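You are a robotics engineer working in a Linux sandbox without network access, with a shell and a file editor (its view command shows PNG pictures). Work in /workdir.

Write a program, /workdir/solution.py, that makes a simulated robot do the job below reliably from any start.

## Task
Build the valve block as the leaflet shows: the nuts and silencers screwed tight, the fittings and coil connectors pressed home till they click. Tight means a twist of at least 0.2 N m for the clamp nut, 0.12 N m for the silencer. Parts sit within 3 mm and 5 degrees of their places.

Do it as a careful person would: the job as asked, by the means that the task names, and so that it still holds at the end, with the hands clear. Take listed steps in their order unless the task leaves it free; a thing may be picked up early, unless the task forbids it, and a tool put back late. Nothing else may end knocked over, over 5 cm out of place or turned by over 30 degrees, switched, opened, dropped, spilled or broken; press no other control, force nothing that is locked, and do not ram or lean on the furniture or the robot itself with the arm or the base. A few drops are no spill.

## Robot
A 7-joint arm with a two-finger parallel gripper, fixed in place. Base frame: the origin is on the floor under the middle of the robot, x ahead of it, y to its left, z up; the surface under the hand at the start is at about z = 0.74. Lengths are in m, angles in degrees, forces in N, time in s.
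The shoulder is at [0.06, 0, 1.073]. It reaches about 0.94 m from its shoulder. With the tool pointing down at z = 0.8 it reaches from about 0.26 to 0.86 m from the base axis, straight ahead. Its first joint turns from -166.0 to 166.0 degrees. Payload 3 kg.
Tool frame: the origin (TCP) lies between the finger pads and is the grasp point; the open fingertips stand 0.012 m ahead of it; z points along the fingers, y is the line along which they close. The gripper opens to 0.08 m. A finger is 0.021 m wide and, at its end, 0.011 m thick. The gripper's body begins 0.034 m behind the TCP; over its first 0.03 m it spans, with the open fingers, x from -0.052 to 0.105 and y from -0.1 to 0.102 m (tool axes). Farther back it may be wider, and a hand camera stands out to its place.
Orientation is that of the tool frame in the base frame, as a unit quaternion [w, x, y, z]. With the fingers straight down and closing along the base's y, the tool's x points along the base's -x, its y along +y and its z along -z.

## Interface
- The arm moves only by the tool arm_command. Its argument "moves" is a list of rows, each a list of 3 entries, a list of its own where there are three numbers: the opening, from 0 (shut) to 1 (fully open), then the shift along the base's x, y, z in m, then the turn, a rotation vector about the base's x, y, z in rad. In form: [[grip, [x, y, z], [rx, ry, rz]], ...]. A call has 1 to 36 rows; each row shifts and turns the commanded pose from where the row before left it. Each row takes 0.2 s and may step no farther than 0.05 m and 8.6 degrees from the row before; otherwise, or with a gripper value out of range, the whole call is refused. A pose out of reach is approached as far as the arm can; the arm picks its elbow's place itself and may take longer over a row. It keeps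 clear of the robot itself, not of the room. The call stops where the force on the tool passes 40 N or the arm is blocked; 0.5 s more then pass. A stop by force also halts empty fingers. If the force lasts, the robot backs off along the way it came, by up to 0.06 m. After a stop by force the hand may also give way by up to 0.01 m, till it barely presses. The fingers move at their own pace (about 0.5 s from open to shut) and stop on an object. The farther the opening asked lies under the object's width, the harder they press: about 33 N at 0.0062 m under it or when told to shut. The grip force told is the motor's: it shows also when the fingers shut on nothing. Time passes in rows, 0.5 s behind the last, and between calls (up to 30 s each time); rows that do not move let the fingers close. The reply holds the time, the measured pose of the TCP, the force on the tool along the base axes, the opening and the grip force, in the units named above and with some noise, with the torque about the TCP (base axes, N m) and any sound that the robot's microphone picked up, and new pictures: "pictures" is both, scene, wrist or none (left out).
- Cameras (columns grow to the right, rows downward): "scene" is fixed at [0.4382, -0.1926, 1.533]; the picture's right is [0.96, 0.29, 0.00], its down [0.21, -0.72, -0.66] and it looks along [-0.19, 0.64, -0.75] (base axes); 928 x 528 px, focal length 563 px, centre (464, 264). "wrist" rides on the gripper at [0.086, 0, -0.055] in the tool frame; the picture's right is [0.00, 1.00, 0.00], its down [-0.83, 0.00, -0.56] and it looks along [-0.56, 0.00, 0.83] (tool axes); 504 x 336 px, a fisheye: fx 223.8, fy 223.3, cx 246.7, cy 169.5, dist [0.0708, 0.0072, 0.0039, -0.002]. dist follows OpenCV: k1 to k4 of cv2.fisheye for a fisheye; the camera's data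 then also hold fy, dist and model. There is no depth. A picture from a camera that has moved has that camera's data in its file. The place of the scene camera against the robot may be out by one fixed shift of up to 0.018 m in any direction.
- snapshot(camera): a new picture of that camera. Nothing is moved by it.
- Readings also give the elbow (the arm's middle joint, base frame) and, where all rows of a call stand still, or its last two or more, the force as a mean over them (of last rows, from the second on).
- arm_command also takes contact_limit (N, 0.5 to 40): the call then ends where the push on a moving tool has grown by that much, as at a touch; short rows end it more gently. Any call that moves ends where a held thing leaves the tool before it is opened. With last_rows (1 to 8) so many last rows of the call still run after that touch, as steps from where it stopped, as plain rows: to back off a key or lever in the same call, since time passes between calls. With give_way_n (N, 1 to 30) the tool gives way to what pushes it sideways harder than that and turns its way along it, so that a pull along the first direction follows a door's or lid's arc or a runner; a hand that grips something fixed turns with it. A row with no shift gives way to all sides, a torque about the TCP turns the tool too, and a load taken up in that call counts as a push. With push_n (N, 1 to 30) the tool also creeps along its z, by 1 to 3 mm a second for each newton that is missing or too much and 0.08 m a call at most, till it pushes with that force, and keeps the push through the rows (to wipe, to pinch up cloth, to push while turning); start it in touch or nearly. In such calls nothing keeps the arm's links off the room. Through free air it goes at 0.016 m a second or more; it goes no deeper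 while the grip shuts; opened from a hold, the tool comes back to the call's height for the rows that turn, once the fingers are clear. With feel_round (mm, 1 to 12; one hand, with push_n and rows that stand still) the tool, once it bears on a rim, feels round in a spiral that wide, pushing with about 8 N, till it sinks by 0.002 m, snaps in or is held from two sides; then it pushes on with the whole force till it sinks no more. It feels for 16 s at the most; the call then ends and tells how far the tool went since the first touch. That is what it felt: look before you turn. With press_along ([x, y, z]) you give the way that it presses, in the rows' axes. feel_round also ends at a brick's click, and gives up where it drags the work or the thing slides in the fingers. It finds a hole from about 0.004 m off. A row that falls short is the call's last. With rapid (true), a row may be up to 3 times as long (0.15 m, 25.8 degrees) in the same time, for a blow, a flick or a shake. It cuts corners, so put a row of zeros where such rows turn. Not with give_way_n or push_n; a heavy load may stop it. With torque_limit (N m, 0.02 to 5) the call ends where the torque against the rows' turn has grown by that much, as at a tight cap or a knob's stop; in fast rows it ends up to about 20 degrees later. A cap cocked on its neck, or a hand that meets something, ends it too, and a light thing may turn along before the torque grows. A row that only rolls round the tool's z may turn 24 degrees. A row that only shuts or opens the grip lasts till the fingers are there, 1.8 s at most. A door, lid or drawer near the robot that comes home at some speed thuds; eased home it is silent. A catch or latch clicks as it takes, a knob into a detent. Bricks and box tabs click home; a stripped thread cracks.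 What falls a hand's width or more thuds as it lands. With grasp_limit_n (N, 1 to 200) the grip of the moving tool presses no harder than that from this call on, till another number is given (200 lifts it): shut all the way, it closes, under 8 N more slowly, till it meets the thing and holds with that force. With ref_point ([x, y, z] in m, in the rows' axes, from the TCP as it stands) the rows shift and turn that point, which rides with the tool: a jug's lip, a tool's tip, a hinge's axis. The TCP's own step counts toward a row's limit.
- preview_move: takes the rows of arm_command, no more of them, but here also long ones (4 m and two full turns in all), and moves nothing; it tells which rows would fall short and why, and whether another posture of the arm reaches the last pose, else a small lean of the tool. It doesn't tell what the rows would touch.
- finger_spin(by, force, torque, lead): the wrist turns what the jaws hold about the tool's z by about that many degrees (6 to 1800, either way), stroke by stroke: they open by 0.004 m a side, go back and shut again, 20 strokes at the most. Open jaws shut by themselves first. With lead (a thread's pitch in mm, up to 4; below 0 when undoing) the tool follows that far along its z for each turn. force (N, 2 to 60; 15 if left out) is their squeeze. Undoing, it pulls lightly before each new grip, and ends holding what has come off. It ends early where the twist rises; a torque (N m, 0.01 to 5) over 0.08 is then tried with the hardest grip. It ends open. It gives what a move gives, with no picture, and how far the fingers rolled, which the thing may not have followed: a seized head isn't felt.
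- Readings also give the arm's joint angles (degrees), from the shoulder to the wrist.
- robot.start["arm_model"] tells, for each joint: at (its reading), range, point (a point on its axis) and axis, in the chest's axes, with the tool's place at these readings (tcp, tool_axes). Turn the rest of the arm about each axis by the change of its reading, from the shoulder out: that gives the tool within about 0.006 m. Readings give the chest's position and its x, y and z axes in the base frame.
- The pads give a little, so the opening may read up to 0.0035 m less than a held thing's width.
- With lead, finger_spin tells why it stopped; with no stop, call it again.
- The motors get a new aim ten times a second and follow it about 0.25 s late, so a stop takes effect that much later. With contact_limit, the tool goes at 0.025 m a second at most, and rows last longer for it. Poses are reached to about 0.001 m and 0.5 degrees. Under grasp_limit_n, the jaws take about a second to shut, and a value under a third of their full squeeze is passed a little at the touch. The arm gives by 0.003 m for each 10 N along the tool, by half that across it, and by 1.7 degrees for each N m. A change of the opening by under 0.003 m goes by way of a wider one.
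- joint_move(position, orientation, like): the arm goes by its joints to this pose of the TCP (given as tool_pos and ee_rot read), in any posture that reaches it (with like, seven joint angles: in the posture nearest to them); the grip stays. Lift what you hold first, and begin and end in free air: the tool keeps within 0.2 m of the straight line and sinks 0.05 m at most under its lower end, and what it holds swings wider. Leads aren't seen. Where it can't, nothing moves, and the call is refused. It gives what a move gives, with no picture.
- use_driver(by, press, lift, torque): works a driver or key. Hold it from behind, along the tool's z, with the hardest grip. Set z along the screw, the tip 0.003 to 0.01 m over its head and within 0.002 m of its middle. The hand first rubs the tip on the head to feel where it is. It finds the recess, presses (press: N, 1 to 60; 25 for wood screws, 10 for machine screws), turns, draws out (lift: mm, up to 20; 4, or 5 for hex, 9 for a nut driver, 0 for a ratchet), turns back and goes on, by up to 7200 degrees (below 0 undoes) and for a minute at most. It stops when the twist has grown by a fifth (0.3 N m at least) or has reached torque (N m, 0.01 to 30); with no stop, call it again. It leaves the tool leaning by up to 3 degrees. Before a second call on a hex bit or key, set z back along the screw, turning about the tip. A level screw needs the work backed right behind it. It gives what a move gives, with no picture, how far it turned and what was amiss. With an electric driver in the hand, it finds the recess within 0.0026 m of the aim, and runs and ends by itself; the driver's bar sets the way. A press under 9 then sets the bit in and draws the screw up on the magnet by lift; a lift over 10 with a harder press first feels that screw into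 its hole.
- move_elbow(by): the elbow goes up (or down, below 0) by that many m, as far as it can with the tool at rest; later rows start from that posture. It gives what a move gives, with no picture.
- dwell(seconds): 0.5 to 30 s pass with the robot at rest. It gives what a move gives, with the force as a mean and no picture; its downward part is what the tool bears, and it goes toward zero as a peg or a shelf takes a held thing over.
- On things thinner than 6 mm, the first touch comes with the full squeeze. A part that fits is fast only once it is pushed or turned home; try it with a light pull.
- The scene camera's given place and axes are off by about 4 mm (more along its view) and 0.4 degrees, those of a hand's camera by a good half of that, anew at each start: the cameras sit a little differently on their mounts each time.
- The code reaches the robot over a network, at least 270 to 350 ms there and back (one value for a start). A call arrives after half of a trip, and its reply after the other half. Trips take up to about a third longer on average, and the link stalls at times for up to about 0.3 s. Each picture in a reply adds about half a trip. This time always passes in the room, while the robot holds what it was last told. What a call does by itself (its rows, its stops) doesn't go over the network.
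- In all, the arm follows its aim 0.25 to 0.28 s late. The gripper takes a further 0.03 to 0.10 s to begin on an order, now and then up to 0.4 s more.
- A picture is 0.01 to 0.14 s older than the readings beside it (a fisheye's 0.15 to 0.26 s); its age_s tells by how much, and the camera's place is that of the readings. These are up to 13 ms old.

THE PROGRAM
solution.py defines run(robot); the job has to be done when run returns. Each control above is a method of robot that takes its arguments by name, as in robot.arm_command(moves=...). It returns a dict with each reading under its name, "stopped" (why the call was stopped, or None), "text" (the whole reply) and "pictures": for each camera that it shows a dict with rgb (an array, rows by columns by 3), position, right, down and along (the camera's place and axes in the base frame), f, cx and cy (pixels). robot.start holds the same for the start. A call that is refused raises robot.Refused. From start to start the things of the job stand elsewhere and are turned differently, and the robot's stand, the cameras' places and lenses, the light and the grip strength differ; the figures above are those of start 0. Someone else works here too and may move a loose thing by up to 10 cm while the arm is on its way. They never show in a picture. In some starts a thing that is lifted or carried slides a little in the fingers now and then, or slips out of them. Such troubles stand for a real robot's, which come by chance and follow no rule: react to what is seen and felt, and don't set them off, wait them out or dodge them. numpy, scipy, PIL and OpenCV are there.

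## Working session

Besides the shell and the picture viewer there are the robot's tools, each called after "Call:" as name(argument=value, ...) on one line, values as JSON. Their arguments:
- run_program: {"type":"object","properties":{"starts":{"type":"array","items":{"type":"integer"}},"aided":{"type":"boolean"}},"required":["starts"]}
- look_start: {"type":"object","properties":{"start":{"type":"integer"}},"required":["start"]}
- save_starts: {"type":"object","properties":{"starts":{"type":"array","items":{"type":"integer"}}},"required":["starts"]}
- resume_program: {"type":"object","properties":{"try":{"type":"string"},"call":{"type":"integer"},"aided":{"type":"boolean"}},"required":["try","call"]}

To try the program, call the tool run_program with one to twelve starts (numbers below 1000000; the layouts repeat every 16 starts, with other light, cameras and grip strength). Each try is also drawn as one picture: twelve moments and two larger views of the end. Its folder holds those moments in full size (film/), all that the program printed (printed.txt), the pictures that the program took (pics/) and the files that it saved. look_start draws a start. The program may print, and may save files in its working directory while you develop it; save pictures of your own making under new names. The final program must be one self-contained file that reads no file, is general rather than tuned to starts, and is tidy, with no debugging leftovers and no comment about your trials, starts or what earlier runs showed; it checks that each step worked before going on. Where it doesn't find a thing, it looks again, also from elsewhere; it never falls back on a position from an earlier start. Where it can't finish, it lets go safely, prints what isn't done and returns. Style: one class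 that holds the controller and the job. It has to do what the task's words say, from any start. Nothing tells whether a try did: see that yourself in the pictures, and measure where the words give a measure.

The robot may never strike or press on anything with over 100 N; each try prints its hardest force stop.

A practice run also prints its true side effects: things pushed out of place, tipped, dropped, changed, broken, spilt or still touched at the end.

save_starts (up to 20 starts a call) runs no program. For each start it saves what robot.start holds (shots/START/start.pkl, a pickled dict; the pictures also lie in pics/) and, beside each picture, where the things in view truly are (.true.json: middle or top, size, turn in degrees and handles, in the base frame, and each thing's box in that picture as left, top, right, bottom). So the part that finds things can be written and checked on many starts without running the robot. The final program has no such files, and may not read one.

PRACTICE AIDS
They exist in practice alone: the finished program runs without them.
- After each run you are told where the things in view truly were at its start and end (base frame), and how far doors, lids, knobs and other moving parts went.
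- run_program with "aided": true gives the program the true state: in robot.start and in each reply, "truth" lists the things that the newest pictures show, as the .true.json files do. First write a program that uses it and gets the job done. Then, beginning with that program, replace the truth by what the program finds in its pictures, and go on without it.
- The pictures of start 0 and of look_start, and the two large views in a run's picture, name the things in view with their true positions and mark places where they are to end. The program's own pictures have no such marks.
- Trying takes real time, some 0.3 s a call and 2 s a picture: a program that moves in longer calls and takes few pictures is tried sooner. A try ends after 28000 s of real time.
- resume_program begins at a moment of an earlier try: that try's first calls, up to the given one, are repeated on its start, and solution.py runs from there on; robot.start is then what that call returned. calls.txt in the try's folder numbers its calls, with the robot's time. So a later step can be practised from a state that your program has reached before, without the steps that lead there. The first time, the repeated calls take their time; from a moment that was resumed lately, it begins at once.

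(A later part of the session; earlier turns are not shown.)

```bash
cd /workdir; cat src/h_job.py | sed -n 420,560p; cat src/b_models.py
```

```text
                return self.let_go()
            self.glide(shift(z=part.kind.entry + 14) @ target, 40, 20)
        part.misfits += 1
        raise RuntimeError(f'the {part.name} does not go in')

    def check_seated(self, seat, views):
        """Frees a seat whose part is not seen in it."""
        part = seat.part
        self.expect(views, part)
        lift = 0 if seat.done else part.kind.rest * (1 - min(seat.turned / part.kind.thread.run, 1))
        match = settle(part.shape, shift(z=lift) @ part.pose[None], views, np.r_[0.5, 0.5, 0.7, 0, 0, 0.5], self.chance)
        if match.seen > 0.3 and match.quality < 0.7 * part.shape.doubt:
            seat.part, seat.done, seat.turned, part.seat = None, False, 0.0, None
            raise RuntimeError(f'the {part.name} is not in its seat')

    def screwing_arc(self, seat, width):
        """The tool pose from which the hand can roll farthest round a seat, and how far that is."""
        over = self.manifold.pose @ seat.place @ down(0, 0, seat.part.kind.thread.height, 0)
        ground, tools = self.ground(seat.part), over @ turn(Z, [0, 120, 240])
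        joints, costs = postures(self.arm, ground, tools)
        off_middle = joints[costs.argmin(), 6] - self.arm.limits[6].mean()
        tools = tools[costs.argmin()] @ turn(Z, np.arange(-140, 141, 4) - off_middle)
        ends = np.flatnonzero(np.diff(np.r_[0, room(ground, tools, releasing_hand(width)) > 1, 0])).reshape(-1, 2)
        if not len(ends):
            raise RuntimeError(f'no room to turn the {seat.name}')
        first, beyond = max(ends, key=np.ptp)
        spare = max(beyond - first - 60, 0) // 2
        return tools[first + spare], 4 * (beyond - first - 1 - 2 * spare)

    def screw(self, seat):
        """Turns a part stroke by stroke till it seats, then on in small steps till the twist is enough."""
        thread, self.width = seat.part.kind.thread, seat.part.kind.widths[0]
        self.go(self.screwing_arc(seat, self.width)[0], 30, self.width + 12)
        view = self.look()
        self.refit_manifold(view)
        self.check_seated(seat, [view])
        start, span = self.screwing_arc(seat, self.width)
        self.creep(start)
        while seat.turned < 2 * thread.run:
            self.grip(0)
            if not -4.5 < 1000 * self.now['width'] - self.width < 2:
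                self.let_go()
                raise RuntimeError(f'the fingers did not close squarely on the {seat.name}')
            rolled, twist = 0.0, 0.0
            while rolled < span - 3 and twist < thread.aim:
                if twist > 0.05:
                    stride = min(span - rolled, np.clip(100 * (thread.aim - twist), 4, 12))
                    self.glide(self.aim @ turn(Z, stride), turning=15)
                    twist = self.twist()
                elif self.roll(span - rolled, 0.6 * thread.needed + 0.02):
                    twist = self.twist()
                rolled = (spin(self.tool, start)[2] + 10) % 360 - 10
            seat.turned += rolled
            if twist > thread.needed + 0.035:
                seat.done = True
                return self.let_go()
            self.grip(self.width + RELEASE_GAP)
            self.roll(-rolled, back_to=start)
        self.let_go()
        raise RuntimeError(f'the {seat.name} does not come tight')

    def roll(self, degrees, torque=None, back_to=None):
        """Rolls the tool about its own axis: pressing lightly up to a torque, or empty back to a pose."""
        rows = int(np.ceil(abs(degrees) / (16 if torque else 23)))
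        way = np.zeros(3) if back_to is None else back_to[:3, 3] - self.aim[:3, 3]
        row = [self.opening / 80, (way / rows / 1000).tolist(), (self.aim[:3, 2] * np.radians(degrees / rows)).tolist()]
        limits = {'push_n': 3, 'torque_limit': torque} if torque else {}
        stopped = self.call('arm_command', moves=[row] * rows, **limits)
        self.aim = self.tool if stopped else shift(*way) @ self.aim @ turn(Z, degrees)
        if torque and not stopped:
            self.aim[2, 3] = self.tool[2, 3] - 0.9
        return bool(stopped)

    # The job

    def move(self, plan):
        """Inspects a part, plans again by what is seen, and takes it to its seat or to an open place."""
        part = plan.part
        self.inspect(part, plan.start @ plan.grasp, plan.opening)
        plan = self.plan(part)
        if plan.cost < np.inf:
            self.pick(plan)
            self.insert() if plan.seats else self.park()

    def advance(self):
        """Does the next piece of work."""
        waiting = [seat for seat in self.seats if not seat.done]
        loose = [seat for seat in waiting if seat.part]
        if self.held:
            due = self.open_seats(self.held)[0].step == self.step and self.held.misfits % 2 == 0
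            self.insert() if due else self.park()
        elif loose:
            self.screw(loose[0])
        elif waiting[0].step > self.step:
            self.step = waiting[0].step
            for part in self.loose_parts():
                if self.will_be_shut_in(part):
                    plan = self.plan(part)
                    if plan.cost < np.inf:
                        self.move(plan)
        else:
            self.move(self.choose())

    def build(self):
        self.come_over_table()
        self.get_bearings()
        mishaps, confused = 0, False
        for _ in range(80):
            try:
                if confused:
                    self.glide(shift(z=20) @ self.aim, 30)
                    self.survey(self.overview(1.0))
                    confused = False
                if all(seat.done for seat in self.seats):
                    return
                self.advance()
            except RuntimeError as mishap:
                print(f'{mishap}; looking again')
                mishaps, confused = mishaps + 1, True
                if mishaps > 10:
                    raise

    def finish(self):
        """Builds the block, leaves the hand empty and clear, and tells what is not done."""
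        try:
            self.build()
        except RuntimeError as mishap:
            print(f'Giving up: {mishap}')
        try:
            if self.held:
                self.park()
            self.glide(raised(self.aim, 180))
        except RuntimeError as mishap:
            print(f'While drawing back: {mishap}')
        missing = [seat.name for seat in self.seats if not seat.done]
        print('Not done: ' + ', '.join(missing) if missing else 'The valve block is built.')


def run(robot):
    ValveBlockJob(robot).finish()


# Colours as seen against the table's: log red over green, log blue over green, log brightness.
# Each is a list of clusters, given by their middle and their spread.
PALE_BLUE = (0.0, 0.01, 0.0), (0.024, 0.06, 0.5)
ALUMINIUM = (0.14, -0.08, 0.15), (0.05, 0.09, 0.45)
COLOURS = {
    'table': [PALE_BLUE],
    'wall': [((-0.6, 0.9, -0.9), (0.4, 0.3, 0.6))],
    'red': [((1.0, -0.08, -0.78), (0.28, 0.13, 0.4))],
    'green': [((-0.6, -0.44, -0.85), (0.2, 0.15, 0.4))],
    'blue': [((-0.37, 0.38, -0.76), (0.13, 0.11, 0.35))],
    'cyan': [((-0.4, 0.22, -0.1), (0.14, 0.07, 0.3))],
    'orange': [((0.55, -0.8, -0.3), (0.1, 0.26, 0.45))],
    'brass': [((0.31, -0.63, -0.4), (0.09, 0.22, 0.6))],
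    'bronze': [((0.29, -0.28, -0.24), (0.06, 0.1, 0.4))],
    'wood': [((0.31, -0.37, -0.3), (0.06, 0.1, 0.55))],
    'black': [((0.07, -0.02, -1.1), (0.1, 0.09, 0.3))],
    'dark': [((0.11, -0.05, -0.7), (0.05, 0.07, 0.4))],
    'grey': [((0.11, -0.07, -0.2), (0.045, 0.06, 0.35))],
    'light': [ALUMINIUM],
    'mirror': [PALE_BLUE, ALUMINIUM, ((0.06, 0.25, -0.2), (0.06, 0.18, 0.35))],
    'unknown': [],
}
SHADE = {name: index for index, name in enumerate(COLOURS)}

BLOCK_TOP = 31.2
STATIONS = {'blue valve': -54, 'green valve': -18, 'blanking block': 18, 'red valve': 54}
SILENCER_PORTS = (-121.3, -29.4), (121.3, -29.4)
FITTING_PORTS = (-54, -34), (-18, -34), (54, -34)
STUDS = (-96, 10), (96, 10)


def manifold_solids():
    top = BLOCK_TOP
    solids = [box('light', 276, 100, 7.3, top), box('dark', 296, 114, 0, 7.3),
              rod('brass', 6.1, top, top + 0.6, 18, -34, sides=6)]
    solids += [rod('grey', 5, top, top + 0.05, *port) for port in SILENCER_PORTS + FITTING_PORTS]
    for x in STATIONS.values():
        solids += [rod('black', 6.1, top, top + 0.05, x, 2), rod('brass', 4.6, top, top + 7.8, x, 2, top=2.8),
                   rod('black', 4.7, top, top + 0.05, x, 30), rod('brass', 3.2, top, top + 6.2, x, 30, top=2.5)]
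    for stud in STUDS:
        solids += [rod('light', 6.4, top, 57.7, *stud, sides=6), rod('light', 2.9, 57.7, 80.2, *stud)]
    return solids


def block_solids(colour):
    return [box(colour, 22, 56, 0, 26.2), rod('black', 5, -0.1, 0, y=-14), rod('black', 3.6, -0.1, 0, y=14)]


def valve_solids(colour):
    return block_solids(colour) + [
        box('black', 20.8, 20.9, 26.2, 39.7, y=17.3), box('light', 10, 10, 39.7, 45.8, y=17.1),
        rod('brass', 2.6, 26.2, 26.3, y=-22, sides=12)]


@lru_cache
def hand_solids(opening):
    """The fingers, the gripper's body, its camera and the wrist, in the tool's frame."""
    def taper(*levels):
        return solid('unknown', [(x * half, y, z) for half, inner, outer, z in levels
                                 for x in (-1, 1) for y in (inner, outer)])

    def level(side, half, inner, outer, z):
        return half, side * (opening / 2 + inner), side * (opening / 2 + outer), z

    fingers = [taper(*(level(side, *sizes) for sizes in levels)) for side in (-1, 1) for levels in (
        [(10.5, 0, 11.5, 12), (10.5, 0, 12, -4)],
        [(12, 1, 23.5, -4), (15.5, 8, 27, -33)])]
    return fingers + [taper((21, -102, 102, -33), (31, -104, 104, -60), (31, -104, 104, -108)),
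                      box('unknown', 36, 30, -108, -53, x=90), box('unknown', 60, 30, -108, -75, x=50),
                      box('unknown', 24, 42, -108, -50, x=-41), rod('unknown', 48, -220, -108, sides=8)]


def sight_lines(count):
    """Directions spread evenly over a sphere."""
    height, angle = 1 - (2 * np.arange(count) + 1) / count, np.arange(count) * np.pi * (3 - 5 ** 0.5)
    return np.c_[np.sqrt(1 - height ** 2)[:, None] * np.c_[np.cos(angle), np.sin(angle)], height]


SIGHTS = sight_lines(200)


def probe(shape, eyes, count):
    """For each eye: points on the faces and edges that it sees, the faces' colours, and the worth of both."""
    faces, edges, eyes = shape.faces, shape.edges, eyes[:, None]
    facing = (unit(eyes - faces.points) * faces.normals).sum(-1).clip(0)
    areas = facing * faces.size * in_sight(shape.solids, faces.points, eyes)
    lengths = edges_in_sight(shape.solids, edges, eyes) * edges.size * (3 + shape.radius / 20)
    lots = (np.arange(count) + 0.5) / count
    spots, lines = (np.array([np.searchsorted(row, lots * row[-1]) for row in weights.cumsum(1)])
                    for weights in (areas, lengths))
    points = np.concatenate([faces.points[spots], edges.points[lines], (edges.points + edges.ways)[lines]], 1)
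    return np.float32(points.swapaxes(1, 2)), faces.colour[spots], np.c_[areas.sum(1), lengths.sum(1)]


def make_shape(solids, key, rests=(), step=2.0, doubt=0.42, is_round=False, slopes=False):
    """A thing's model: its key colour, the ways it can rest besides upright, and the rating that is too poor."""
    corners = np.concatenate([body.corners for body in solids])
    middle, half = (corners.min(0) + corners.max(0)) / 2, np.ptp(corners, axis=0) / 2
    rests = np.array([np.eye(4)] + [turn(*rest) for rest in rests]) @ shift(*-middle)
    rests[:, 2, 3] -= apply(rests, corners)[..., 2].min(1)
    shape = Record(solids=solids, corners=corners, middle=middle, radius=length(half), rests=rests,
                   marks=middle + np.outer([1, -1], Z * length(half) if is_round else half),
                   faces=face_points(solids, 600), edges=edge_points(solids, step),
                   key=SHADE[key], doubt=doubt, is_round=is_round, slopes=slopes)
    eyes = np.split(middle + SIGHTS * (150 + shape.radius), 20)
    shape.probes = [np.concatenate(column) for column in zip(*(probe(shape, some, 40) for some in eyes))]
    return shape


def make_shapes():
    """All things on the table, in the order in which they are looked for."""
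    block_rests = (Y, 90), (Y, -90), (X, 90), (X, -90)
    round_rests = (Y, 90), (Y, 180)
    sheet = solid('light', list(product((-210, 210), (-2, 2), (0, 328))) @ turn(X, 36)[:3, :3])
    bar = [box('dark', 215.7, 15.9, 0, 9.7)] + [rod('black', 3.5, -0.1, 9.8, x) for x, _ in STUDS]
    rest = [box('wood', 9.5, 44, 0, 12, -70), box('wood', 9.5, 44, 0, 12, 70), box('wood', 130, 11.5, 0, 4)]
    silencer = [rod('brass', 3.5, 0, 9), rod('black', 12.2, 9, 24.3), rod('bronze', 10.1, 24.3, 46.5, top=8.1)]
    nut = [rod('orange', 13.5, 0, 16, top=12.9), rod('brass', 5.2, 16, 16.1), rod('black', 3.3, -0.1, 16.2)]
    connector = [box('grey', 21.5, 21.5, 0, 21.4), rod('orange', 5.7, 21.4, 26), box('black', 12, 12, -0.1, 0)]
    fitting = [rod('mirror', 3.6, 0, 10.5), rod('mirror', 6.8, 10.5, 26.5), rod('light', 6.8, 26.5, 29.3, top=5.5),
               rod('cyan', 7, 29.3, 31.9), rod('blue', 2.9, 31.9, 32)]
    return {
        'leaflet': make_shape([sheet], 'light', step=5),
        'manifold': make_shape(manifold_solids(), 'light', step=4, doubt=0.55),
        'holder': make_shape([box('dark', 92, 136, 0, 17)], 'dark', step=4, doubt=0.6),
        'clamp bar': make_shape(bar, 'dark', [(X, 90)], doubt=0.6, slopes=True),
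        'rest': make_shape(rest, 'wood', doubt=0.35),
        **{f'{colour} valve': make_shape(valve_solids(colour), colour, [*block_rests, (X, 157)])
           for colour in ('red', 'green', 'blue')},
        'silencer': make_shape(silencer, 'bronze', [*round_rests, (Y, 100)], is_round=True),
        'nut': make_shape(nut, 'orange', round_rests, is_round=True),
        'connector': make_shape(connector, 'grey', round_rests),
        'fitting': make_shape(fitting, 'cyan', round_rests, doubt=0.24, is_round=True),
        'blanking block': make_shape(block_solids('mirror'), 'mirror', [*block_rests, (Y, 180)]),
    }
```

```bash
cd /workdir; cat src/a_geometry.py src/c_vision0.py src/d_vision1.py
```

```text
"""Builds the valve block: silencers, fittings, valves, clamp bar, nuts, coil connectors.

Lengths are in mm and angles in degrees. Poses are 4 x 4 matrices in the base frame, lowered
so that the table top is z = 0. Things are modelled as sets of convex solids; the same models
serve to find them in the pictures and to keep the hand clear of them.
"""
from functools import lru_cache
from itertools import product
from types import SimpleNamespace as Record

import cv2
import numpy as np
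from scipy.spatial import ConvexHull
from scipy.spatial.transform import Rotation

TABLE_HEIGHT = 740.0
OVERHANG = 27.0  # how far the arm may stand out over a table edge that has a wall behind it
X, Y, Z = np.eye(3)
inv = np.linalg.inv


# Poses

def motion(steps):
    """Poses from rows of a shift and a rotation vector."""
    steps = np.asarray(steps, float)
    poses = np.tile(np.eye(4), steps.shape[:-1] + (1, 1))
    turns = Rotation.from_rotvec(steps[..., 3:].reshape(-1, 3), degrees=True).as_matrix()
    poses[..., :3, :3] = turns.reshape(steps.shape[:-1] + (3, 3))
    poses[..., :3, 3] = steps[..., :3]
    return poses


def shift(x=0.0, y=0.0, z=0.0):
    return motion(np.stack(np.broadcast_arrays(x, y, z, 0, 0, 0), -1))


def turn(axis, degrees):
    return motion(np.multiply.outer(degrees, np.r_[0, 0, 0, axis]))


def apply(poses, points):
    """Points moved by a pose, or by each of several poses."""
    moved = points @ np.swapaxes(poses[..., :3, :3], -1, -2)
    return moved + (poses[..., None, :3, 3] if np.ndim(points) > 1 else poses[..., :3, 3])


def spin(start, goal):
    """Rotation vector from one orientation to another, in base axes."""
    change = goal[..., :3, :3] @ np.swapaxes(start[..., :3, :3], -1, -2)
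    return Rotation.from_matrix(change).as_rotvec(degrees=True)


def length(vectors):
    return np.linalg.norm(vectors, axis=-1)


def unit(vectors):
    return vectors / (length(vectors)[..., None] + 1e-9)


def down(x, y, z, yaw, tilt=0.0):
    """Tool pose with the fingers down; the camera is behind the yaw, and rises with the tilt."""
    return shift(x, y, z) @ turn(Z, yaw) @ turn(Y, 180 + np.asarray(tilt))


# Solids and shapes

def solid(colour, corners):
    """Convex solid with its bounding planes, triangles, and edges with the faces that meet there."""
    corners = np.array(corners, float)
    hull = ConvexHull(corners)
    face, side = np.nonzero(hull.neighbors > np.arange(len(hull.simplices))[:, None])
    meeting = hull.equations[np.c_[face, hull.neighbors[face, side]], :3]
    ends = corners[hull.simplices[face[:, None], (side[:, None] + [1, 2]) % 3]]
    bent = (meeting[:, 0] * meeting[:, 1]).sum(1) < 0.9999
    return Record(colour=colour, corners=corners, edges=ends[bent], meeting=meeting[bent],
                  planes=np.unique(hull.equations.round(5), axis=0).astype(np.float32),
                  triangles=corners[hull.simplices], normals=hull.equations[:, :3])


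def box(colour, width, depth, low, high, x=0.0, y=0.0):
    spans = (x - width / 2, x + width / 2), (y - depth / 2, y + depth / 2), (low, high)
    return solid(colour, list(product(*spans)))


def rod(colour, radius, low, high, x=0.0, y=0.0, sides=16, top=None):
    angles = np.arange(sides) * 2 * np.pi / sides
    ring = np.c_[np.cos(angles), np.sin(angles), np.zeros(sides)]
    return solid(colour, np.r_[ring * radius + [x, y, low], ring * (top or radius) + [x, y, high]])


def entry(body, eye, rays):
    """How far from the eye each ray enters a solid; infinite where it misses."""
    slope = np.tensordot(body.planes[:, :3], rays, (1, -1)) + np.float32(1e-12)
    eye = np.reshape(eye, (1,) * (rays.ndim - eye.ndim) + eye.shape)
    reach = -np.moveaxis(eye @ body.planes[:, :3].T + body.planes[:, 3], -1, 0) / slope
    near, far = (reach * (slope < 0)).max(0), (reach + np.float32(1e20) * (slope < 0)).min(0)
    return np.where((0 < near) & (near < far), near, np.inf)


def in_sight(solids, points, eye):
    """Which points no solid hides from the eye."""
    rays = (points - eye).astype(np.float32)
    distance = length(rays)
    rays, eye = rays / distance[..., None], eye.astype(np.float32)
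    return np.all([entry(body, eye, rays) > distance - 0.4 for body in solids], 0)


def edge_points(solids, step):
    """Points along the edges, with their directions, adjoining faces and shares of length."""
    edges = np.concatenate([body.edges for body in solids])
    ways = edges[:, 1] - edges[:, 0]
    counts = np.ceil(length(ways) / step).astype(int)
    index = np.repeat(np.arange(len(edges)), counts)
    along = np.concatenate([(np.arange(count) + 0.5) / count for count in counts])
    return Record(points=edges[index, 0] + along[:, None] * ways[index], ways=unit(ways)[index],
                  meeting=np.concatenate([body.meeting for body in solids])[index],
                  size=(length(ways) / counts)[index])


def edges_in_sight(solids, edges, eye):
    """Which edge points show: sharp edges in front, and the outline of round faces."""
    facing = ((eye - edges.points)[..., None, :] * edges.meeting).sum(-1) > 0
    smooth = (edges.meeting[:, 0] * edges.meeting[:, 1]).sum(1) > 0.8
    shown = np.where(smooth, facing[..., 0] != facing[..., 1], facing.any(-1))
    return shown & in_sight(solids, edges.points, eye)


def face_points(solids, count):
    """Points strewn over the faces. Small solids tell the most, so they get more than their share."""
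    chance = np.random.default_rng(0)
    areas = [length(np.cross(*(body.triangles[:, 1:] - body.triangles[:, :1]).swapaxes(0, 1))) / 2
             for body in solids]
    shares = np.array([area.sum() for area in areas])
    shares = shares * (shares.max() / shares).clip(max=8) ** 0.5
    columns = []
    for body, area, share in zip(solids, areas, shares):
        number = int(np.ceil(count * share / shares.sum()))
        picked = np.searchsorted(area.cumsum(), (np.arange(number) + 0.5) / number * area.sum())
        points = np.einsum('nk,nkd->nd', chance.dirichlet([1, 1, 1], number), body.triangles[picked])
        columns.append((points, body.normals[picked], np.full(number, share / number),
                        np.full(number, SHADE[body.colour])))
    points, normals, size, colour = map(np.concatenate, zip(*columns))
    return Record(points=points, normals=normals, size=size, colour=colour)


# Cameras

def project(view, points):
    """Pixels, as column + 1j * row, of points given in the camera's frame."""
    right, below, ahead = np.moveaxis(points, -1, 0)
    if view.lens is None:
        scale = 1 / np.maximum(ahead, 1)
    else:
        radius = np.sqrt(right * right + below * below) + 1e-6
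        angle = np.minimum(np.arctan2(radius, ahead), 1.6)
        scale = angle * np.polyval(view.lens, angle * angle) / radius
    return right * scale * view.focal[0] + view.centre[0] + 1j * (below * scale * view.focal[1] + view.centre[1])


@lru_cache
def pixel_rays(size, focal, centre, lens):
    """Direction of every pixel in the camera's frame."""
    flat = (np.stack(np.indices(size)[::-1], -1) - centre) / focal
    radius = length(flat) + 1e-9
    angle = np.arctan(radius) if lens is None else radius
    for _ in range(0 if lens is None else 8):
        angle = radius / np.polyval(lens, angle ** 2)
    return np.dstack([flat * (np.sin(angle) / radius)[..., None], np.cos(angle)]).astype(np.float32)


def make_view(picture, mount=np.eye(4)):
    """A picture with its camera, whose given place is corrected by the mount."""
    axes = np.transpose([picture['right'], picture['down'], picture['along']])
    given = shift(*np.multiply(picture['position'], 1000) - TABLE_HEIGHT * Z)
    given[:3, :3] = Rotation.from_matrix(axes).as_matrix()
    lens = (*picture['dist'][::-1], 1.0) if 'dist' in picture else None
    focal, centre = (picture['f'], picture.get('fy', picture['f'])), (picture['cx'] - 0.5, picture['cy'] - 0.5)
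    image = cv2.GaussianBlur(picture['rgb'].astype(np.float32), (0, 0), 0.6)
    rays = pixel_rays(image.shape[:2], focal, centre, lens)
    rim = cv2.dilate(np.uint8((picture['rgb'].max(2) < 3) & (rays[..., 2] < 0.6)), np.ones((9, 9))) > 0
    rim[:3] = rim[-3:] = rim[:, :3] = rim[:, -3:] = True
    return Record(image=image, given=given, pose=given @ mount, rays=rays, rim=rim, masks=[],
                  lens=lens and np.float32(lens), focal=focal, centre=centre)


def pixel_index(view, pixels):
    """Flat index of the nearest pixels; outside the picture, that of its rim."""
    height, width = view.image.shape[:2]
    rows, columns = (pixels.imag + 0.5).astype(np.int32), (pixels.real + 0.5).astype(np.int32)
    return rows.clip(0, height - 1) * width + columns.clip(0, width - 1)


def paint(view, solids, pose):
    """Adds solids to what the view is expected to show."""
    local = inv(view.pose) @ pose
    eye, axes = inv(local)[:3, 3].astype(np.float32), local[:3, :3].astype(np.float32)
    for body in solids:
        along = np.linspace(body.edges[:, 0], body.edges[:, 1], 7).reshape(-1, 3)
        points = apply(local, along)
        if points[:, 2].max() > 0:
            pixels = project(view, points)
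            window = tuple(slice(max(int(line.min()) - 3, 0), max(int(line.max()) + 4, 0))
                           for line in (pixels.imag, pixels.real))
            depth = entry(body, eye, view.rays[window] @ axes)
            nearer = depth < view.depth[window]
            view.depth[window][nearer] = depth[nearer]
            view.expected[window][nearer] = SHADE[body.colour]


def expect(view, scenery):
    """Works out the depth and colour of each pixel from the view's masks and some pairs of solids and pose."""
    view.depth = np.where(view.rim, 0, 1e4).astype(np.float32)
    view.expected = np.full(view.rim.shape, SHADE['unknown'], np.uint8)
    for solids, pose in view.masks + scenery:
        paint(view, solids, pose)


# Finding things

def find_edges(view, pixels, normals, span):
    """Offset along each normal to the clearest edge nearby, and how clear that is."""
    offsets = np.arange(-span - 1, span + 1.01, 0.25)
    path = pixels[:, None] + offsets * normals[:, None]
    profile = cv2.remap(view.image, np.float32(path.real), np.float32(path.imag), cv2.INTER_CUBIC)
    slope, offsets = length(profile[:, 4:] - profile[:, :-4]), offsets[3:-3]
    before, here, after = slope[:, :-2], slope[:, 1:-1], slope[:, 2:]
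    peaks = np.sqrt(here) * (here >= before) * (here > after) * np.exp(-0.5 * (offsets / span) ** 2)
    best = np.arange(len(pixels)), peaks.argmax(1)
    fine = 0.125 * (before - after)[best] / np.minimum((before + after - 2 * here)[best], -1e-6)
    return offsets[best[1]] + fine.clip(-0.25, 0.25), (here[best] / 12).clip(0, 1) * (peaks[best] > 1)


def align(shape, pose, views, spread, axes=np.eye(4), spans=(3, 2, 1.5, 1.5), mount=(1e-3,) * 6):
    """Fits a shape's edges to those in the views.

    The spread tells how far the pose may shift and turn along the given axes, the mount the same
    for the camera on the hand. Returns the pose, the camera's correction and the share that fits.
    """
    pivot = axes.copy()
    pivot[:3, 3] = apply(pose, shape.middle)
    stiffness = np.diag((0.7 / np.maximum(np.r_[spread, mount], 1e-3)) ** 2)
    state, share = np.zeros(12), 0.0
    for span in spans:
        states = state + np.r_[np.zeros((1, 12)), 0.02 * np.eye(12)]
        poses = pivot @ motion(states[:, :6]) @ inv(pivot) @ pose
        slopes, misses, weights = [np.zeros((0, 12))], [[]], [[]]
        for view in views:
            local = inv(view.pose @ motion(states[:, 6:])) @ poses
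            points = apply(local[0], shape.edges.points)
            shown = length(points) < view.depth.ravel()[pixel_index(view, project(view, points))] - 0.5
            shown &= edges_in_sight(shape.solids, shape.edges, inv(local[0])[:3, 3])
            if shown.any():
                pixels = project(view, apply(local, shape.edges.points[shown]))
                ahead = project(view, apply(local[0], (shape.edges.points + shape.edges.ways)[shown]))
                normals = 1j * np.exp(1j * np.angle(ahead - pixels[0]))
                offsets, clearness = find_edges(view, pixels[0], normals, span)
                slopes.append(((pixels[1:] - pixels[0]) / normals).real.T / 0.02)
                misses.append(offsets)
                weights.append([clearness * shape.edges.size[shown], shape.edges.size[shown]])
        if len(slopes) == 1:
            break
        slopes, misses = np.concatenate(slopes), np.concatenate(misses)
        weights, sizes = np.concatenate(weights[1:], 1)
        step = np.zeros(12)
        for _ in range(8):
            trust = weights / (1 + ((misses - slopes @ step) / (0.25 * span)) ** 2) / 2
            step = np.linalg.solve(slopes.T @ (slopes * trust[:, None]) + stiffness,
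                                   slopes.T @ (trust * misses) - stiffness @ state)
        state = state + step
        share = weights[abs(misses - slopes @ step) < 0.6].sum() / sizes.sum()
    return pivot @ motion(state[:6]) @ inv(pivot) @ pose, motion(state[6:]), share
```

```bash
cd /workdir; cat src/e_vision2.py
```

```text
def tones(image):
    logs = np.log(image)
    return np.stack([logs[..., 0] - logs[..., 1], logs[..., 2] - logs[..., 1], logs.mean(-1)], -1)


def pale_blue(view):
    """Pixels that are pale blue beside the greys of the room."""
    red, blue, bright = np.moveaxis(tones(cv2.GaussianBlur(view.image, (0, 0), 1.5) + 10), -1, 0)
    pale = (blue - red < 0.7) & (bright > np.percentile(bright, 90) - 1.1)
    return (pale & (abs(red - np.percentile(red[pale], 75) + 0.17) < 0.08)
            & (abs(blue - np.percentile(blue[pale], 25) - 0.2) < 0.13))


def table_plane(view):
    """Where each pixel's ray meets the height of the table top; far away for rays that do not."""
    rays, eye = view.rays @ view.pose[:3, :3].T, view.pose[:3, 3]
    return (eye - rays * (eye[2] / np.minimum(rays[..., 2:], -0.01)))[..., :2]


def find_table(views, masks, shoulder):
    """The table top and the walls at it, given its pixels. Its frame stands on the edge nearest the robot."""
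    flats, points = [table_plane(view) for view in views], []
    for flat, mask in zip(flats, masks):
        mask = cv2.morphologyEx(np.uint8(mask & (length(flat) < 1500)), cv2.MORPH_OPEN, np.ones((5, 5)))
        count, labels, patches, _ = cv2.connectedComponentsWithStats(cv2.dilate(mask, np.ones((15, 15))))
        if count > 1:
            points.append(flat[(labels == 1 + patches[1:, cv2.CC_STAT_AREA].argmax()) & (mask > 0)])
    if not points:
        raise RuntimeError('the table is not in sight')
    points = np.concatenate(points)
    middle, _, angle = cv2.minAreaRect(np.float32(points))
    frame = max(turn(Z, angle + np.arange(0, 360, 90)), key=lambda axes: axes[:2, 1] @ (middle - shoulder[:2]))
    low, high = np.percentile(points @ frame[:2, :2], (0.02, 99.98), axis=0)
    pose, (width, depth) = frame @ shift((low[0] + high[0]) / 2, low[1]), high - low

    red, blue, _ = np.concatenate([tones(view.image + 10).reshape(-1, 3) for view in views]).T
    across, along = ((np.concatenate(flats).reshape(-1, 2) - pose[:2, 3]) @ pose[:2, :2]).T
    walls = [box('unknown', width + 400, 200, 0, 900, y=depth + OVERHANG + 100)]
    for side in -1, 1:
        strip = (abs(side * across - width / 2 - 100) < 70) & (abs(along - depth / 2) < depth / 2)
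        if (blue - red > 0.8)[strip].sum() > 0.15 * strip.sum():
            walls.append(box('unknown', 200, 3 * depth, 0, 900, side * (width / 2 + OVERHANG + 100)))
    return Record(pose=pose, width=width, depth=depth, walls=walls,
                  solids=[box('table', width, depth, -20, -3, y=depth / 2)])


def read_colours(view, table):
    """Rates each pixel for each colour, given pixels most of which show the table."""
    pixels = view.image[table if table.sum() > 500 else ~view.rim]
    redness = tones(pixels + 10)[:, 0]
    reference = np.median(pixels[abs(redness - np.percentile(redness, 30)) < 0.04], 0)
    relative = view.image / reference + 0.08
    seen = tones(relative).reshape(-1, 3).T.copy()
    view.fit = np.zeros((len(COLOURS), seen.shape[1]), np.float16)
    for index, clusters in enumerate(COLOURS.values()):
        for middle, spread in np.float32(clusters):
            distance = (((seen - middle[:, None]) / spread[:, None]) ** 2).sum(0)
            view.fit[index] = np.maximum(view.fit[index], 1 / (1 + (distance / 5) ** 2))
    view.fit[SHADE['unknown']] = 0.7
    across, along = (cv2.Sobel(np.log(relative), -1, *order, scale=1 / 8) for order in ((1, 0), (0, 1)))
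    xx, yy, xy = (cv2.GaussianBlur((one * other).sum(-1), (0, 0), 0.7).ravel()
                  for one, other in ((across, across), (along, along), (across, along)))
    view.grain = ((yy - xx - 2j * xy) / (xx + yy + 0.03 ** 2)).astype(np.complex64)


def score(shape, poses, views, fine=True):
    """Rates poses by colours and edges: how much they explain, what share of the most, and that most."""
    total, possible = np.zeros((2, len(poses)))
    for view in views:
        local = (inv(view.pose) @ poses).astype(np.float32)
        middle = apply(local, shape.middle)
        rows = np.flatnonzero(middle[:, 2] + shape.radius > 0.4 * length(middle))
        if not len(rows):
            continue
        local, middle = local[rows, :3], middle[rows]
        towards = -(middle[:, None] @ local[..., :3])[:, 0]
        sight = (towards @ SIGHTS.T).argmax(1)
        points, colours, worth = (probe(shape, shape.middle + towards, 300) if fine
                                  else (column[sight] for column in shape.probes))
        points, count = local[..., :3] @ points + local[..., 3:], colours.shape[1]
        pixels = project(view, points.swapaxes(1, 2)).reshape(-1, 3, count)
        index = pixel_index(view, pixels[:, :2])
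        distance = np.sqrt((points[..., :2 * count] ** 2).sum(1)).reshape(-1, 2, count)
        weights = (distance < view.depth.take(index) - 0.5) / count
        weights *= (worth * (200 / length(middle)).clip(max=1.5)[:, None])[..., None]
        spots, ways = index[:, 0], pixels[:, 2] - pixels[:, 1]
        gains = view.fit[colours, spots] - view.fit[view.expected.take(spots), spots]
        agreement = (view.grain.take(index[:, 1]) * ways.conj() / (ways + 1e-6)).real
        total[rows] += (weights[:, 0] * gains + weights[:, 1] * agreement).sum(1)
        possible[rows] += weights.sum((1, 2))
    quality = total / (possible + 100)
    return Record(merit=total * abs(quality), quality=quality, seen=possible / shape.probes[2].sum(1).mean())


def guesses(shape, views, count, chance):
    """Resting poses that put the shape's key colour on pixels which show it and are not yet explained."""
    keyed = shape.faces.points[shape.faces.colour == shape.key]
    found = []
    for view in views:
        rays = view.rays.reshape(-1, 3) @ view.pose[:3, :3].T
        eye, depth, expected = view.pose[:3, 3], view.depth.ravel(), view.expected.ravel()
        gain = view.fit[shape.key] - np.take_along_axis(view.fit, expected[None], 0)[0]
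        pixels = np.flatnonzero((gain > 0.4) & (expected != SHADE['unknown']) & (rays[:, 2] < -0.3))
        pixels = pixels[eye[2] + rays[pixels, 2] * depth[pixels] < BLOCK_TOP + 1]
        if len(pixels):
            pixels = chance.choice(pixels, count // len(views))
            poses = turn(Z, chance.uniform(0, 360, len(pixels))) @ chance.choice(shape.rests, len(pixels))
            poses[:, 2, 3] += (eye[2] + rays[pixels, 2] * depth[pixels]).clip(0) * (chance.random(len(pixels)) < 0.5)
            points = np.einsum('nij,nj->ni', poses[:, :3], np.c_[chance.choice(keyed, len(pixels)), np.ones(len(pixels))])
            poses[:, :3, 3] += eye + rays[pixels] * ((points[:, 2] - eye[2]) / rays[pixels, 2])[:, None] - points
            found.append(poses)
    return np.concatenate([np.zeros((0, 4, 4))] + found)


def level_axes(poses):
    """Level frames headed along the first axis of each pose that lies flat."""
    flat = np.where(abs(poses[..., 2:3, 0]) < 0.7, poses[..., :2, 0], poses[..., :2, 2])
    return turn(Z, np.degrees(np.arctan2(flat[..., 1], flat[..., 0])))


def evolve(shape, poses, views, spread, chance, axes=None, rounds=5, keep=3, brood=30):
    """Improves poses by random steps that shrink; returns the best distinct ones, best first."""
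    merits = score(shape, poses, views, fine=False).merit
    for age in range(rounds + 1):
        order = np.argsort(-merits)
        marks = apply(poses[order], shape.marks)
        alive, free = [], np.ones(len(order), bool)
        while free.any() and len(alive) < max(keep * 0.75 ** age, min(keep, 5)):
            alive.append(free.argmax())
            free &= length(marks - marks[alive[-1]]).max(1) > min(0.6 * shape.radius, 15) * 0.85 ** age
        poses, merits = poses[order[alive]], merits[order[alive]]
        if age < rounds:
            parents = np.repeat(poses, brood, 0)
            pivots = level_axes(parents) if axes is None else np.tile(axes, (len(parents), 1, 1))
            pivots[:, :3, 3] = apply(parents, shape.middle)
            steps = chance.laplace(size=(len(parents), 6)) * (chance.random((len(parents), 6)) < 0.65)
            young = pivots @ motion(steps * spread * 0.72 ** age) @ inv(pivots) @ parents
            poses = np.concatenate([poses, young])
            merits = np.concatenate([merits, score(shape, young, views, fine=False).merit])
    return poses


def slides(shape, reach):
    """Spread for a thing that lies flat; the clamp bar may also slope along its length."""
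    swing = np.degrees(reach / shape.radius)
    return np.array([2 * reach, reach, reach, 0, swing, swing] if shape.slopes else [reach, reach, 0, 0, 0, swing])


def settle(shape, poses, views, spread, chance, axes=None, **effort):
    """The best pose near the given ones, fitted to the edges, with its rating."""
    poses = evolve(shape, poses, views, spread, chance, axes, **effort)[:2]
    spans = (2, 1.5) if shape.radius < 60 else (6, 3, 2, 1.5)
    poses = np.array([align(shape, pose, views, spread, level_axes(pose) if axes is None else axes, spans)[0]
                      for pose in poses])
    rating = score(shape, poses, views)
    best = rating.merit.argmax()
    return Record(pose=poses[best], **{name: values[best] for name, values in vars(rating).items()})


def untwisted(shape, pose, like):
    """A round thing's pose, turned about its own axis to agree with another."""
    change = inv(like) @ pose
    twist = np.degrees(np.arctan2(change[1, 0] - change[0, 1], change[0, 0] + change[1, 1]))
    return pose @ turn(Z, -twist) if shape.is_round else pose


def stands(pose):
    """Whether a part is upright on the table."""
    return pose[2, 2] > 0.9999 and abs(pose[2, 3]) < 0.5


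def identify(shape, near, views, chance):
    """Decides how a thing lies at a place: in one of its resting poses, or else propped up on something."""
    middle, floor = apply(near, shape.middle), max(apply(near, shape.corners)[:, 2].min(), 0)
    headings = shift(middle[0], middle[1]) @ level_axes(near) @ turn(Z, np.arange(0, 360, 180 if shape.slopes else 30))
    found = [settle(shape, shift(z=height) @ headings @ rest, views, slides(shape, 3 + shape.radius / 50), chance, keep=5)
             for rest in shape.rests for height in ({0, floor} if floor > 3 else {0})]
    found[0].merit *= 1.04
    best = max(found, key=lambda match: match.merit)
    if len(shape.rests) > 1:
        spread = np.r_[2, 2, 3, np.degrees([3 / shape.radius] * 3)]
        propped = settle(shape, np.array([match.pose for match in found]), views, spread, chance, brood=60)
        if propped.merit > 1.12 * best.merit:
            return propped
    return best


def search(shape, views, chance):
    """The likeliest place of a thing among what the views show and is not yet explained."""
    poses = guesses(shape, views, 2500, chance)
    if not len(poses):
        return None
    poses = evolve(shape, poses, views, slides(shape, 1.5 + shape.radius / 12), chance, rounds=7, keep=50, brood=10)
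    return identify(shape, poses[score(shape, poses, views).merit.argmax()], views, chance)
```

```bash
cd /workdir; cat src/f_arm.py src/g_plan.py
```

```text
# The arm

def tool_pose(reading):
    pose = shift(*np.multiply(reading['tool_pos'], 1000) - TABLE_HEIGHT * Z)
    pose[:3, :3] = Rotation.from_quat(np.roll(reading['ee_rot'], -1)).as_matrix()
    return pose


def make_arm(start):
    """The arm's joints at the start, their useful ranges, and points that enclose its wrist and its column."""
    model = start['arm_model']
    pivots = (np.array(model['point']) + start['chest position']) * 1000 - TABLE_HEIGHT * Z
    axes, limits = unit(np.array(model['axis'])), np.array(model['range'])
    limits[3, 0] = 32  # the elbow is straight well before its limit
    balls = pivots[5], pivots[5] + 75 * axes[5], pivots[6] - 90 * axes[6]
    return Record(rest=np.array(model['at']), limits=limits, pivots=pivots, axes=axes, tool=tool_pose(start),
                  wrist=np.concatenate([middle + 58 * SIGHTS for middle in balls]),
                  column=[rod('unknown', 115, 0, pivots[0, 2] + 70, *pivots[0, :2])])


def links(arm, joints):
    """How each link has moved since the start, for each set of joint angles."""
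    turns = (joints - arm.rest)[..., None] * arm.axes
    moves = motion(np.concatenate([0 * turns, turns], -1))
    moves[..., :3, 3] = arm.pivots - np.einsum('njab,jb->nja', moves[..., :3, :3], arm.pivots)
    for joint in range(1, 7):
        moves[:, joint] = moves[:, joint - 1] @ moves[:, joint]
    return moves


def solve(arm, tools, joints):
    """Joint angles near the given ones that reach the tool poses, with the third joint kept as it is."""
    joints, free = joints + np.zeros((len(tools), 7)), [0, 1, 3, 4, 5, 6]
    for _ in range(12):
        moves = links(arm, joints)
        reached = moves[:, 6] @ arm.tool
        miss = np.c_[tools[:, :3, 3] - reached[:, :3, 3], 300 * np.radians(spin(reached, tools))]
        if abs(miss).max() < 0.3:
            break
        axes = np.einsum('njab,jb->nja', moves[..., :3, :3], arm.axes)
        pivots = np.einsum('njab,jb->nja', moves[..., :3, :3], arm.pivots) + moves[..., :3, 3]
        effects = np.concatenate([np.cross(axes, reached[:, None, :3, 3] - pivots), 300 * axes], 2)[:, free]
        step = np.linalg.solve(effects @ effects.swapaxes(1, 2) + 100 * np.eye(6), effects @ miss[..., None])[..., 0]
        joints[:, free] += np.degrees(step / np.maximum(1, abs(step).max(1, keepdims=True) / 0.5))
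        joints[:, :6] = joints[:, :6].clip(*arm.limits[:6].T)
    return joints, length(miss) < 1


def strain(arm, joints):
    """A cost that grows toward the joints' limits."""
    margins = np.minimum(joints - arm.limits[:, 0], arm.limits[:, 1] - joints)
    costs = 3 * ((1 - margins / 25).clip(0) ** 2).sum(1) + (joints[:, 4] / 70) ** 2
    return np.where(margins.min(1) > 5, costs + abs(joints[:, 6] - arm.limits[6].mean()) / 300, np.inf)


# Keeping clear

CELL = 1.5
MAX_LEAN = 63
MARGINS = 1.5, 3, 4.5, 7.5, 12
ROOM_COSTS = np.array([np.inf, 12, 4, 1.5, 0.5, 0])


def make_ground(table, obstacles):
    """Height map round the table, grown by each margin, and how much bare table there is round each cell."""
    border = round(150 / CELL)
    frame = shift(table.width / 2 + border * CELL, border * CELL) @ inv(table.pose)
    heights = np.zeros((round(table.depth / CELL) + 2 * border, round(table.width / CELL) + 2 * border), np.float32)
    for solids, pose in obstacles:
        local = frame @ pose
        for body in solids:
            corners = apply(local, body.corners)[:, 1::-1] / CELL
            low, high = np.int32([corners.min(0), corners.max(0) + 2]).clip(0, heights.shape)
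            window = slice(low[0], high[0]), slice(low[1], high[1])
            rows, columns = np.mgrid[window]
            eyes = apply(inv(local), np.dstack([columns * CELL, rows * CELL, np.full(rows.shape, 1000)]))
            heights[window] = np.maximum(heights[window], 1000 - entry(body, eyes, -local[None, 2:3, :3]))
    layers = []
    for margin in MARGINS:
        disc = np.uint8(np.hypot(*np.mgrid[-8:9, -8:9]) < margin / CELL + 0.5)
        layers.append(cv2.dilate(heights + (heights > 0) * np.float32(max(0.6 * margin - 1.5, 0)), disc) + 1.5)
    bare = np.pad(np.uint8(heights == 0)[border:-border, border:-border], border)
    return Record(frame=frame, size=heights.shape, layers=np.reshape(layers, (len(MARGINS), -1)),
                  space=CELL * cv2.distanceTransform(bare, cv2.DIST_L2, 5).ravel())


def cells(ground, poses, points):
    """Map cells and heights of points that are carried to each of the poses."""
    local = np.float32(ground.frame @ poses)
    across, along, height = np.moveaxis(local[..., :3, :3] @ np.float32(points.T) + local[..., :3, 3:], -2, 0)
    rows, columns = np.int32(along / CELL + 0.5), np.int32(across / CELL + 0.5)
    return rows.clip(0, ground.size[0] - 1) * ground.size[1] + columns.clip(0, ground.size[1] - 1), height


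def room(ground, poses, points):
    """For each pose, how many of the margins all the points keep."""
    index, height = cells(ground, poses, points)
    near = np.nonzero(height < ground.layers[-1].take(index))
    kept = np.full(len(poses), len(MARGINS))
    np.minimum.at(kept, near[0], (height[near] > ground.layers[:, index[near]]).sum(0))
    return kept


@lru_cache(64)
def hand_points(narrow, wide):
    """Points on the hand as its fingers go from one opening to another."""
    solids = hand_solids(narrow)[:4] + hand_solids(wide)
    return np.r_[edge_points(solids[:8], 3).points, face_points(solids[:8], 1000).points,
                 edge_points(solids[8:], 6).points, face_points(solids[8:], 2000).points]


def lean_costs(downness, limit):
    lean = np.degrees(np.arccos(downness.clip(-1, 1)))
    return np.where(lean < limit, (lean / 20) ** 2 + 0.6 * (lean > 7), np.inf)


def raised(poses, height):
    return shift(z=(height - poses[..., 2, 3]).clip(0)) @ poses


def postures(arm, ground, tools):
    """The best joint angles for each tool pose, which is to be reached from above, and their costs."""
    wrist = tools[:, :3, 3] - 200 * tools[:, :3, 2] - arm.pivots[0]
    bearing = np.degrees(np.arctan2(wrist[:, 1], wrist[:, 0]))
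    yaw = np.degrees(np.arctan2(-tools[:, 0, 1] - tools[:, 1, 0], tools[:, 1, 1] - tools[:, 0, 0]))
    best, costs, middle = np.zeros((len(tools), 7)), np.full(len(tools), np.inf), arm.limits[6].mean()
    for swivel, bend, penalty in (0, 45, 0), (0, -15, 1), (30, 25, 2.5), (-30, 25, 2.5):
        rows = np.flatnonzero((costs > penalty + 1) & (length(wrist) < 810))
        if not len(rows):
            break
        guess = np.tile([-swivel, 25.0, swivel, 120, 0, bend, 0], (len(rows), 1))
        guess[:, [0, 6]] += np.c_[bearing, bearing - yaw][rows]
        low, reached = solve(arm, tools[rows], guess)
        low[:, 6] = (low[:, 6] - middle + 180) % 360 - 180 + middle
        high, also_reached = solve(arm, raised(tools[rows], 140), low)
        cost = penalty + sum(strain(arm, joints) + ROOM_COSTS[room(ground, links(arm, joints)[:, 5], arm.wrist)]
                             for joints in (low, high)) / 2
        better = reached & also_reached & (abs(high - low).max(1) < 35) & (cost < costs[rows])
        best[rows[better]], costs[rows[better]] = low[better], cost[better]
    return best, costs


def rate(arm, ground, tools, hands, lean=MAX_LEAN):
    """Costs of tool poses, a row of them for each hand; infinite where it touches or is out of reach."""
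    costs = lean_costs(-tools[..., 2, 2], lean)
    for row, poses, points in zip(costs, tools, hands):
        row[row < np.inf] += ROOM_COSTS[room(ground, poses[row < np.inf], points)]
    costs[costs < np.inf] += postures(arm, ground, tools[costs < np.inf])[1]
    return costs


def plan_route(arm, ground, ends, end_joints, lowest, points, hub):
    """Low tool poses and their joint angles, by which the arm can swing from above one end to above the other."""
    wanted = max(room(ground, raised(ends, 500), points).min(), 1)
    heights = [lowest] + [height for height in (60, 80, 100, 115, 130, 150, 180, 220, 280) if height > lowest]
    detours = (), ((0, 0.35),), ((1, 0.35),), ((0, 0.35), (1, 0.35)), ((0, 0.9), (1, 0.9))
    for height, detour in sorted(product(heights, detours), key=lambda way: way[0] + 45 * len(way[1])):
        stops = (0, 0), *detour, (1, 0)
        tools = raised(np.array([shift(*pull * (hub - ends[end, :3, 3])[:2]) @ ends[end] for end, pull in stops]), height)
        joints, reached = solve(arm, tools, end_joints[[end for end, _ in stops]])
        if reached[1:].all() and strain(arm, joints[1:]).max() < np.inf:
            moves = links(arm, np.concatenate([np.linspace(one, other, 3 + int(abs(other - one).sum() / 2))
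                                               for one, other in zip(joints, joints[1:])]))
            path = shift(z=-10) @ moves[:, 6] @ arm.tool
            if (path[:, 2, 3].min() > height - 50 and room(ground, moves[:, 5], arm.wrist).min() > 0
                    and room(ground, path, points).min() >= wanted):
                return tools, joints
    raise RuntimeError('no clear way for the hand')


# Grasps

RELEASE_GAP = 7


def handling(holds, symmetry, entry, push, rest=0, lean=33, steady=True, clicks=False, thread=None):
    """How a kind of part is grasped and seated.

    Each hold is a heading of the fingers, a width, the middle of the contact and a cost. The part looks the
    same after a turn by its symmetry. It meets its seat at the entry height and, pushed, sinks to its rest.
    """
    pad_spots = (0, 7, 0), (0, 3, 1), (0, 9.5, 2), (5, 7, 2), (-5, 7, 2), (5, 9.5, 3), (-5, 9.5, 3)
    heading, width, x, y, z, cost, flip, tilt, aside, ahead, off_middle, gap, tight = np.array([
        (*hold, flip, tilt, *spot, *gap) for hold, flip, tilt, spot, gap
        in product(holds, (0, 180), range(-180, 180, 10), pad_spots, ((16, 0), (9, 2.5)))]).T
    return Record(grasps=down(x, y, z, heading + flip, tilt) @ shift(-aside, 0, -ahead), widths=width,
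                  openings=width + gap, costs=cost + off_middle + tight, twins=turn(Z, np.arange(0, 360, symmetry)),
                  entry=entry, push=push, rest=rest, lean=lean, steady=steady, clicks=clicks, thread=thread)


def make_handlings():
    """A thread has the degrees it runs, the tool's height over the seat, the twist needed and the twist aimed at."""
    block = [(0, 56, 0, 0, 15, 0.5)] + [(90, 22, 0, y, 16, 1 + abs(y) / 8) for y in (-12, 0, 12)]
    valve = handling(block + [(0, 20.9, 0, 17.3, 33.5, 0), (90, 20.8, 0, 17.3, 33.5, 2)], 360, 8, 12)
    return {
        'silencer': handling([(0, 24.4, 0, 0, 19, 0)], 15, 7, 4, 3, MAX_LEAN, steady=False,
                             thread=Record(run=1060, height=29, needed=0.12, aim=0.175)),
        'fitting': handling([(0, 14, 0, 0, 19.5, 0), (0, 14, 0, 0, 24, 1)], 15, 9, 10, 0, MAX_LEAN,
                            steady=False, clicks=True),
        'red valve': valve, 'green valve': valve, 'blue valve': valve,
        'blanking block': handling(block, 180, 8, 12),
        'clamp bar': handling([(0, 16, x, 0, 7, abs(x) / 12) for x in (0, 9, 16, 23, -16, 35, -35, 50, -50)],
                              180, 23, 10, lean=12),
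        'nut': handling([(0, 26.8, 0, 0, 8, 0)], 15, 14, 4, 6, MAX_LEAN,
                        thread=Record(run=2100, height=18, needed=0.2, aim=0.29)),
        'connector': handling([(0, 21.6, 0, 0, 12, 0)], 90, 7, 10, clicks=True),
    }


def make_seats():
    """The places on the manifold, with the leaflet's steps that fill them."""
    steps = ([('silencer', *port, 24) for port in SILENCER_PORTS],
             [('fitting', *port, 22) for port in FITTING_PORTS],
             [(name, x, 16, BLOCK_TOP) for name, x in STATIONS.items()],
             [('clamp bar', 0, 10, 57.5)],
             [('nut', *stud, 67.5) for stud in STUDS],
             [('connector', x, 33.3, BLOCK_TOP + 40) for name, x in STATIONS.items() if 'valve' in name])
    return [Record(name=name, place=shift(*place), step=number, part=None, done=False, turned=0.0)
            for number, step in enumerate(steps, 2) for name, *place in step]


def fits_in_hand(part, index):
    """Whether a grasp leaves the part touched by the pads alone."""
    kind = part.kind
    points = hand_points(round(kind.widths[index] + 4), round(kind.openings[index]))
    points = apply(kind.grasps[index], points[length(points) < 130])
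    return all((points @ body.planes[:, :3].T + body.planes[:, 3]).max(1).min() > 1.2 for body in part.shape.solids)


def releasing_hand(width):
    return hand_points(round(width), round(width + RELEASE_GAP))


def plan_move(arm, ground, part, pose, goals=None, extras=0.0, lean=MAX_LEAN):
    """The cheapest grasp that works where a part lies and, if there are goals, at one of them."""
    kind, starts = part.kind, pose @ part.kind.twins
    bounds = kind.costs + lean_costs(-kind.grasps[:, :3, 2] @ starts[:, 2, :3].T, MAX_LEAN).min(1)
    if goals is not None:
        bounds += (lean_costs(-kind.grasps[:, :3, 2] @ goals[:, 2, :3].T, lean) + extras).min(1, initial=np.inf)
    best = Record(part=part, cost=np.inf)
    order = np.argsort(bounds)
    for batch in np.split(order, range(24, len(order), 24)):
        batch = batch[bounds[batch] < best.cost - 0.7]
        if not len(batch):
            break
        hands = [hand_points(round(kind.widths[index]), round(kind.openings[index])) for index in batch]
        tools = starts @ kind.grasps[batch, None]
        picks = rate(arm, ground, tools, hands)
        for failed in part.failures:
            picks += 8 * ((length(tools[..., :3, 3] - failed[:3, 3]) < 8) & (abs(tools[..., :3, 1] @ failed[:3, 1]) > 0.9))
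        costs = kind.costs[batch] + picks.min(1)
        fit = np.flatnonzero(costs < best.cost)
        if goals is not None and len(fit):
            hands = [releasing_hand(width) for width in kind.widths[batch[fit]]]
            costs[fit] += (rate(arm, ground, goals @ kind.grasps[batch[fit], None], hands, lean) + extras).min(1)
        for row in np.argsort(costs):
            if costs[row] < best.cost and fits_in_hand(part, batch[row]):
                best = Record(part=part, cost=costs[row], start=starts[picks[row].argmin()],
                              grasp=kind.grasps[batch[row]], width=kind.widths[batch[row]],
                              opening=kind.openings[batch[row]])
    return best


def parking_places(arm, ground, table, part):
    """Open places on the table for each way a part can rest and head, with costs that favour it upright."""
    across, along = np.meshgrid(np.linspace(-0.4, 0.4, 21) * table.width, np.arange(40, 0.7 * table.depth, 25))
    spots = (table.pose @ shift(across.T, along.T)).reshape(3, -1, 4, 4)
    awkward = ((length(spots[..., :2, 3] - arm.pivots[0, :2]) - 520) / 120) ** 2
    outline = part.shape.edges.points[::len(part.shape.edges.points) // 40]
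    places, costs = [], []
    for rest, yaw in product(part.shape.rests, range(0, 360, 30)):
        poses = spots @ turn(Z, yaw) @ rest
        space = ground.space[cells(ground, poses, outline)[0]].min(-1)
        crowding = np.where(space > 10, 250 / (space + 1), np.inf) + awkward
        places += list(poses[range(3), crowding.argmin(1)])
        costs += list(crowding.min(1) + 25 * (1 - rest[2, 2]) + 40 * (rest[2, 2] > 0.9 and not part.kind.steady))
    return np.array(places), np.array(costs)
```

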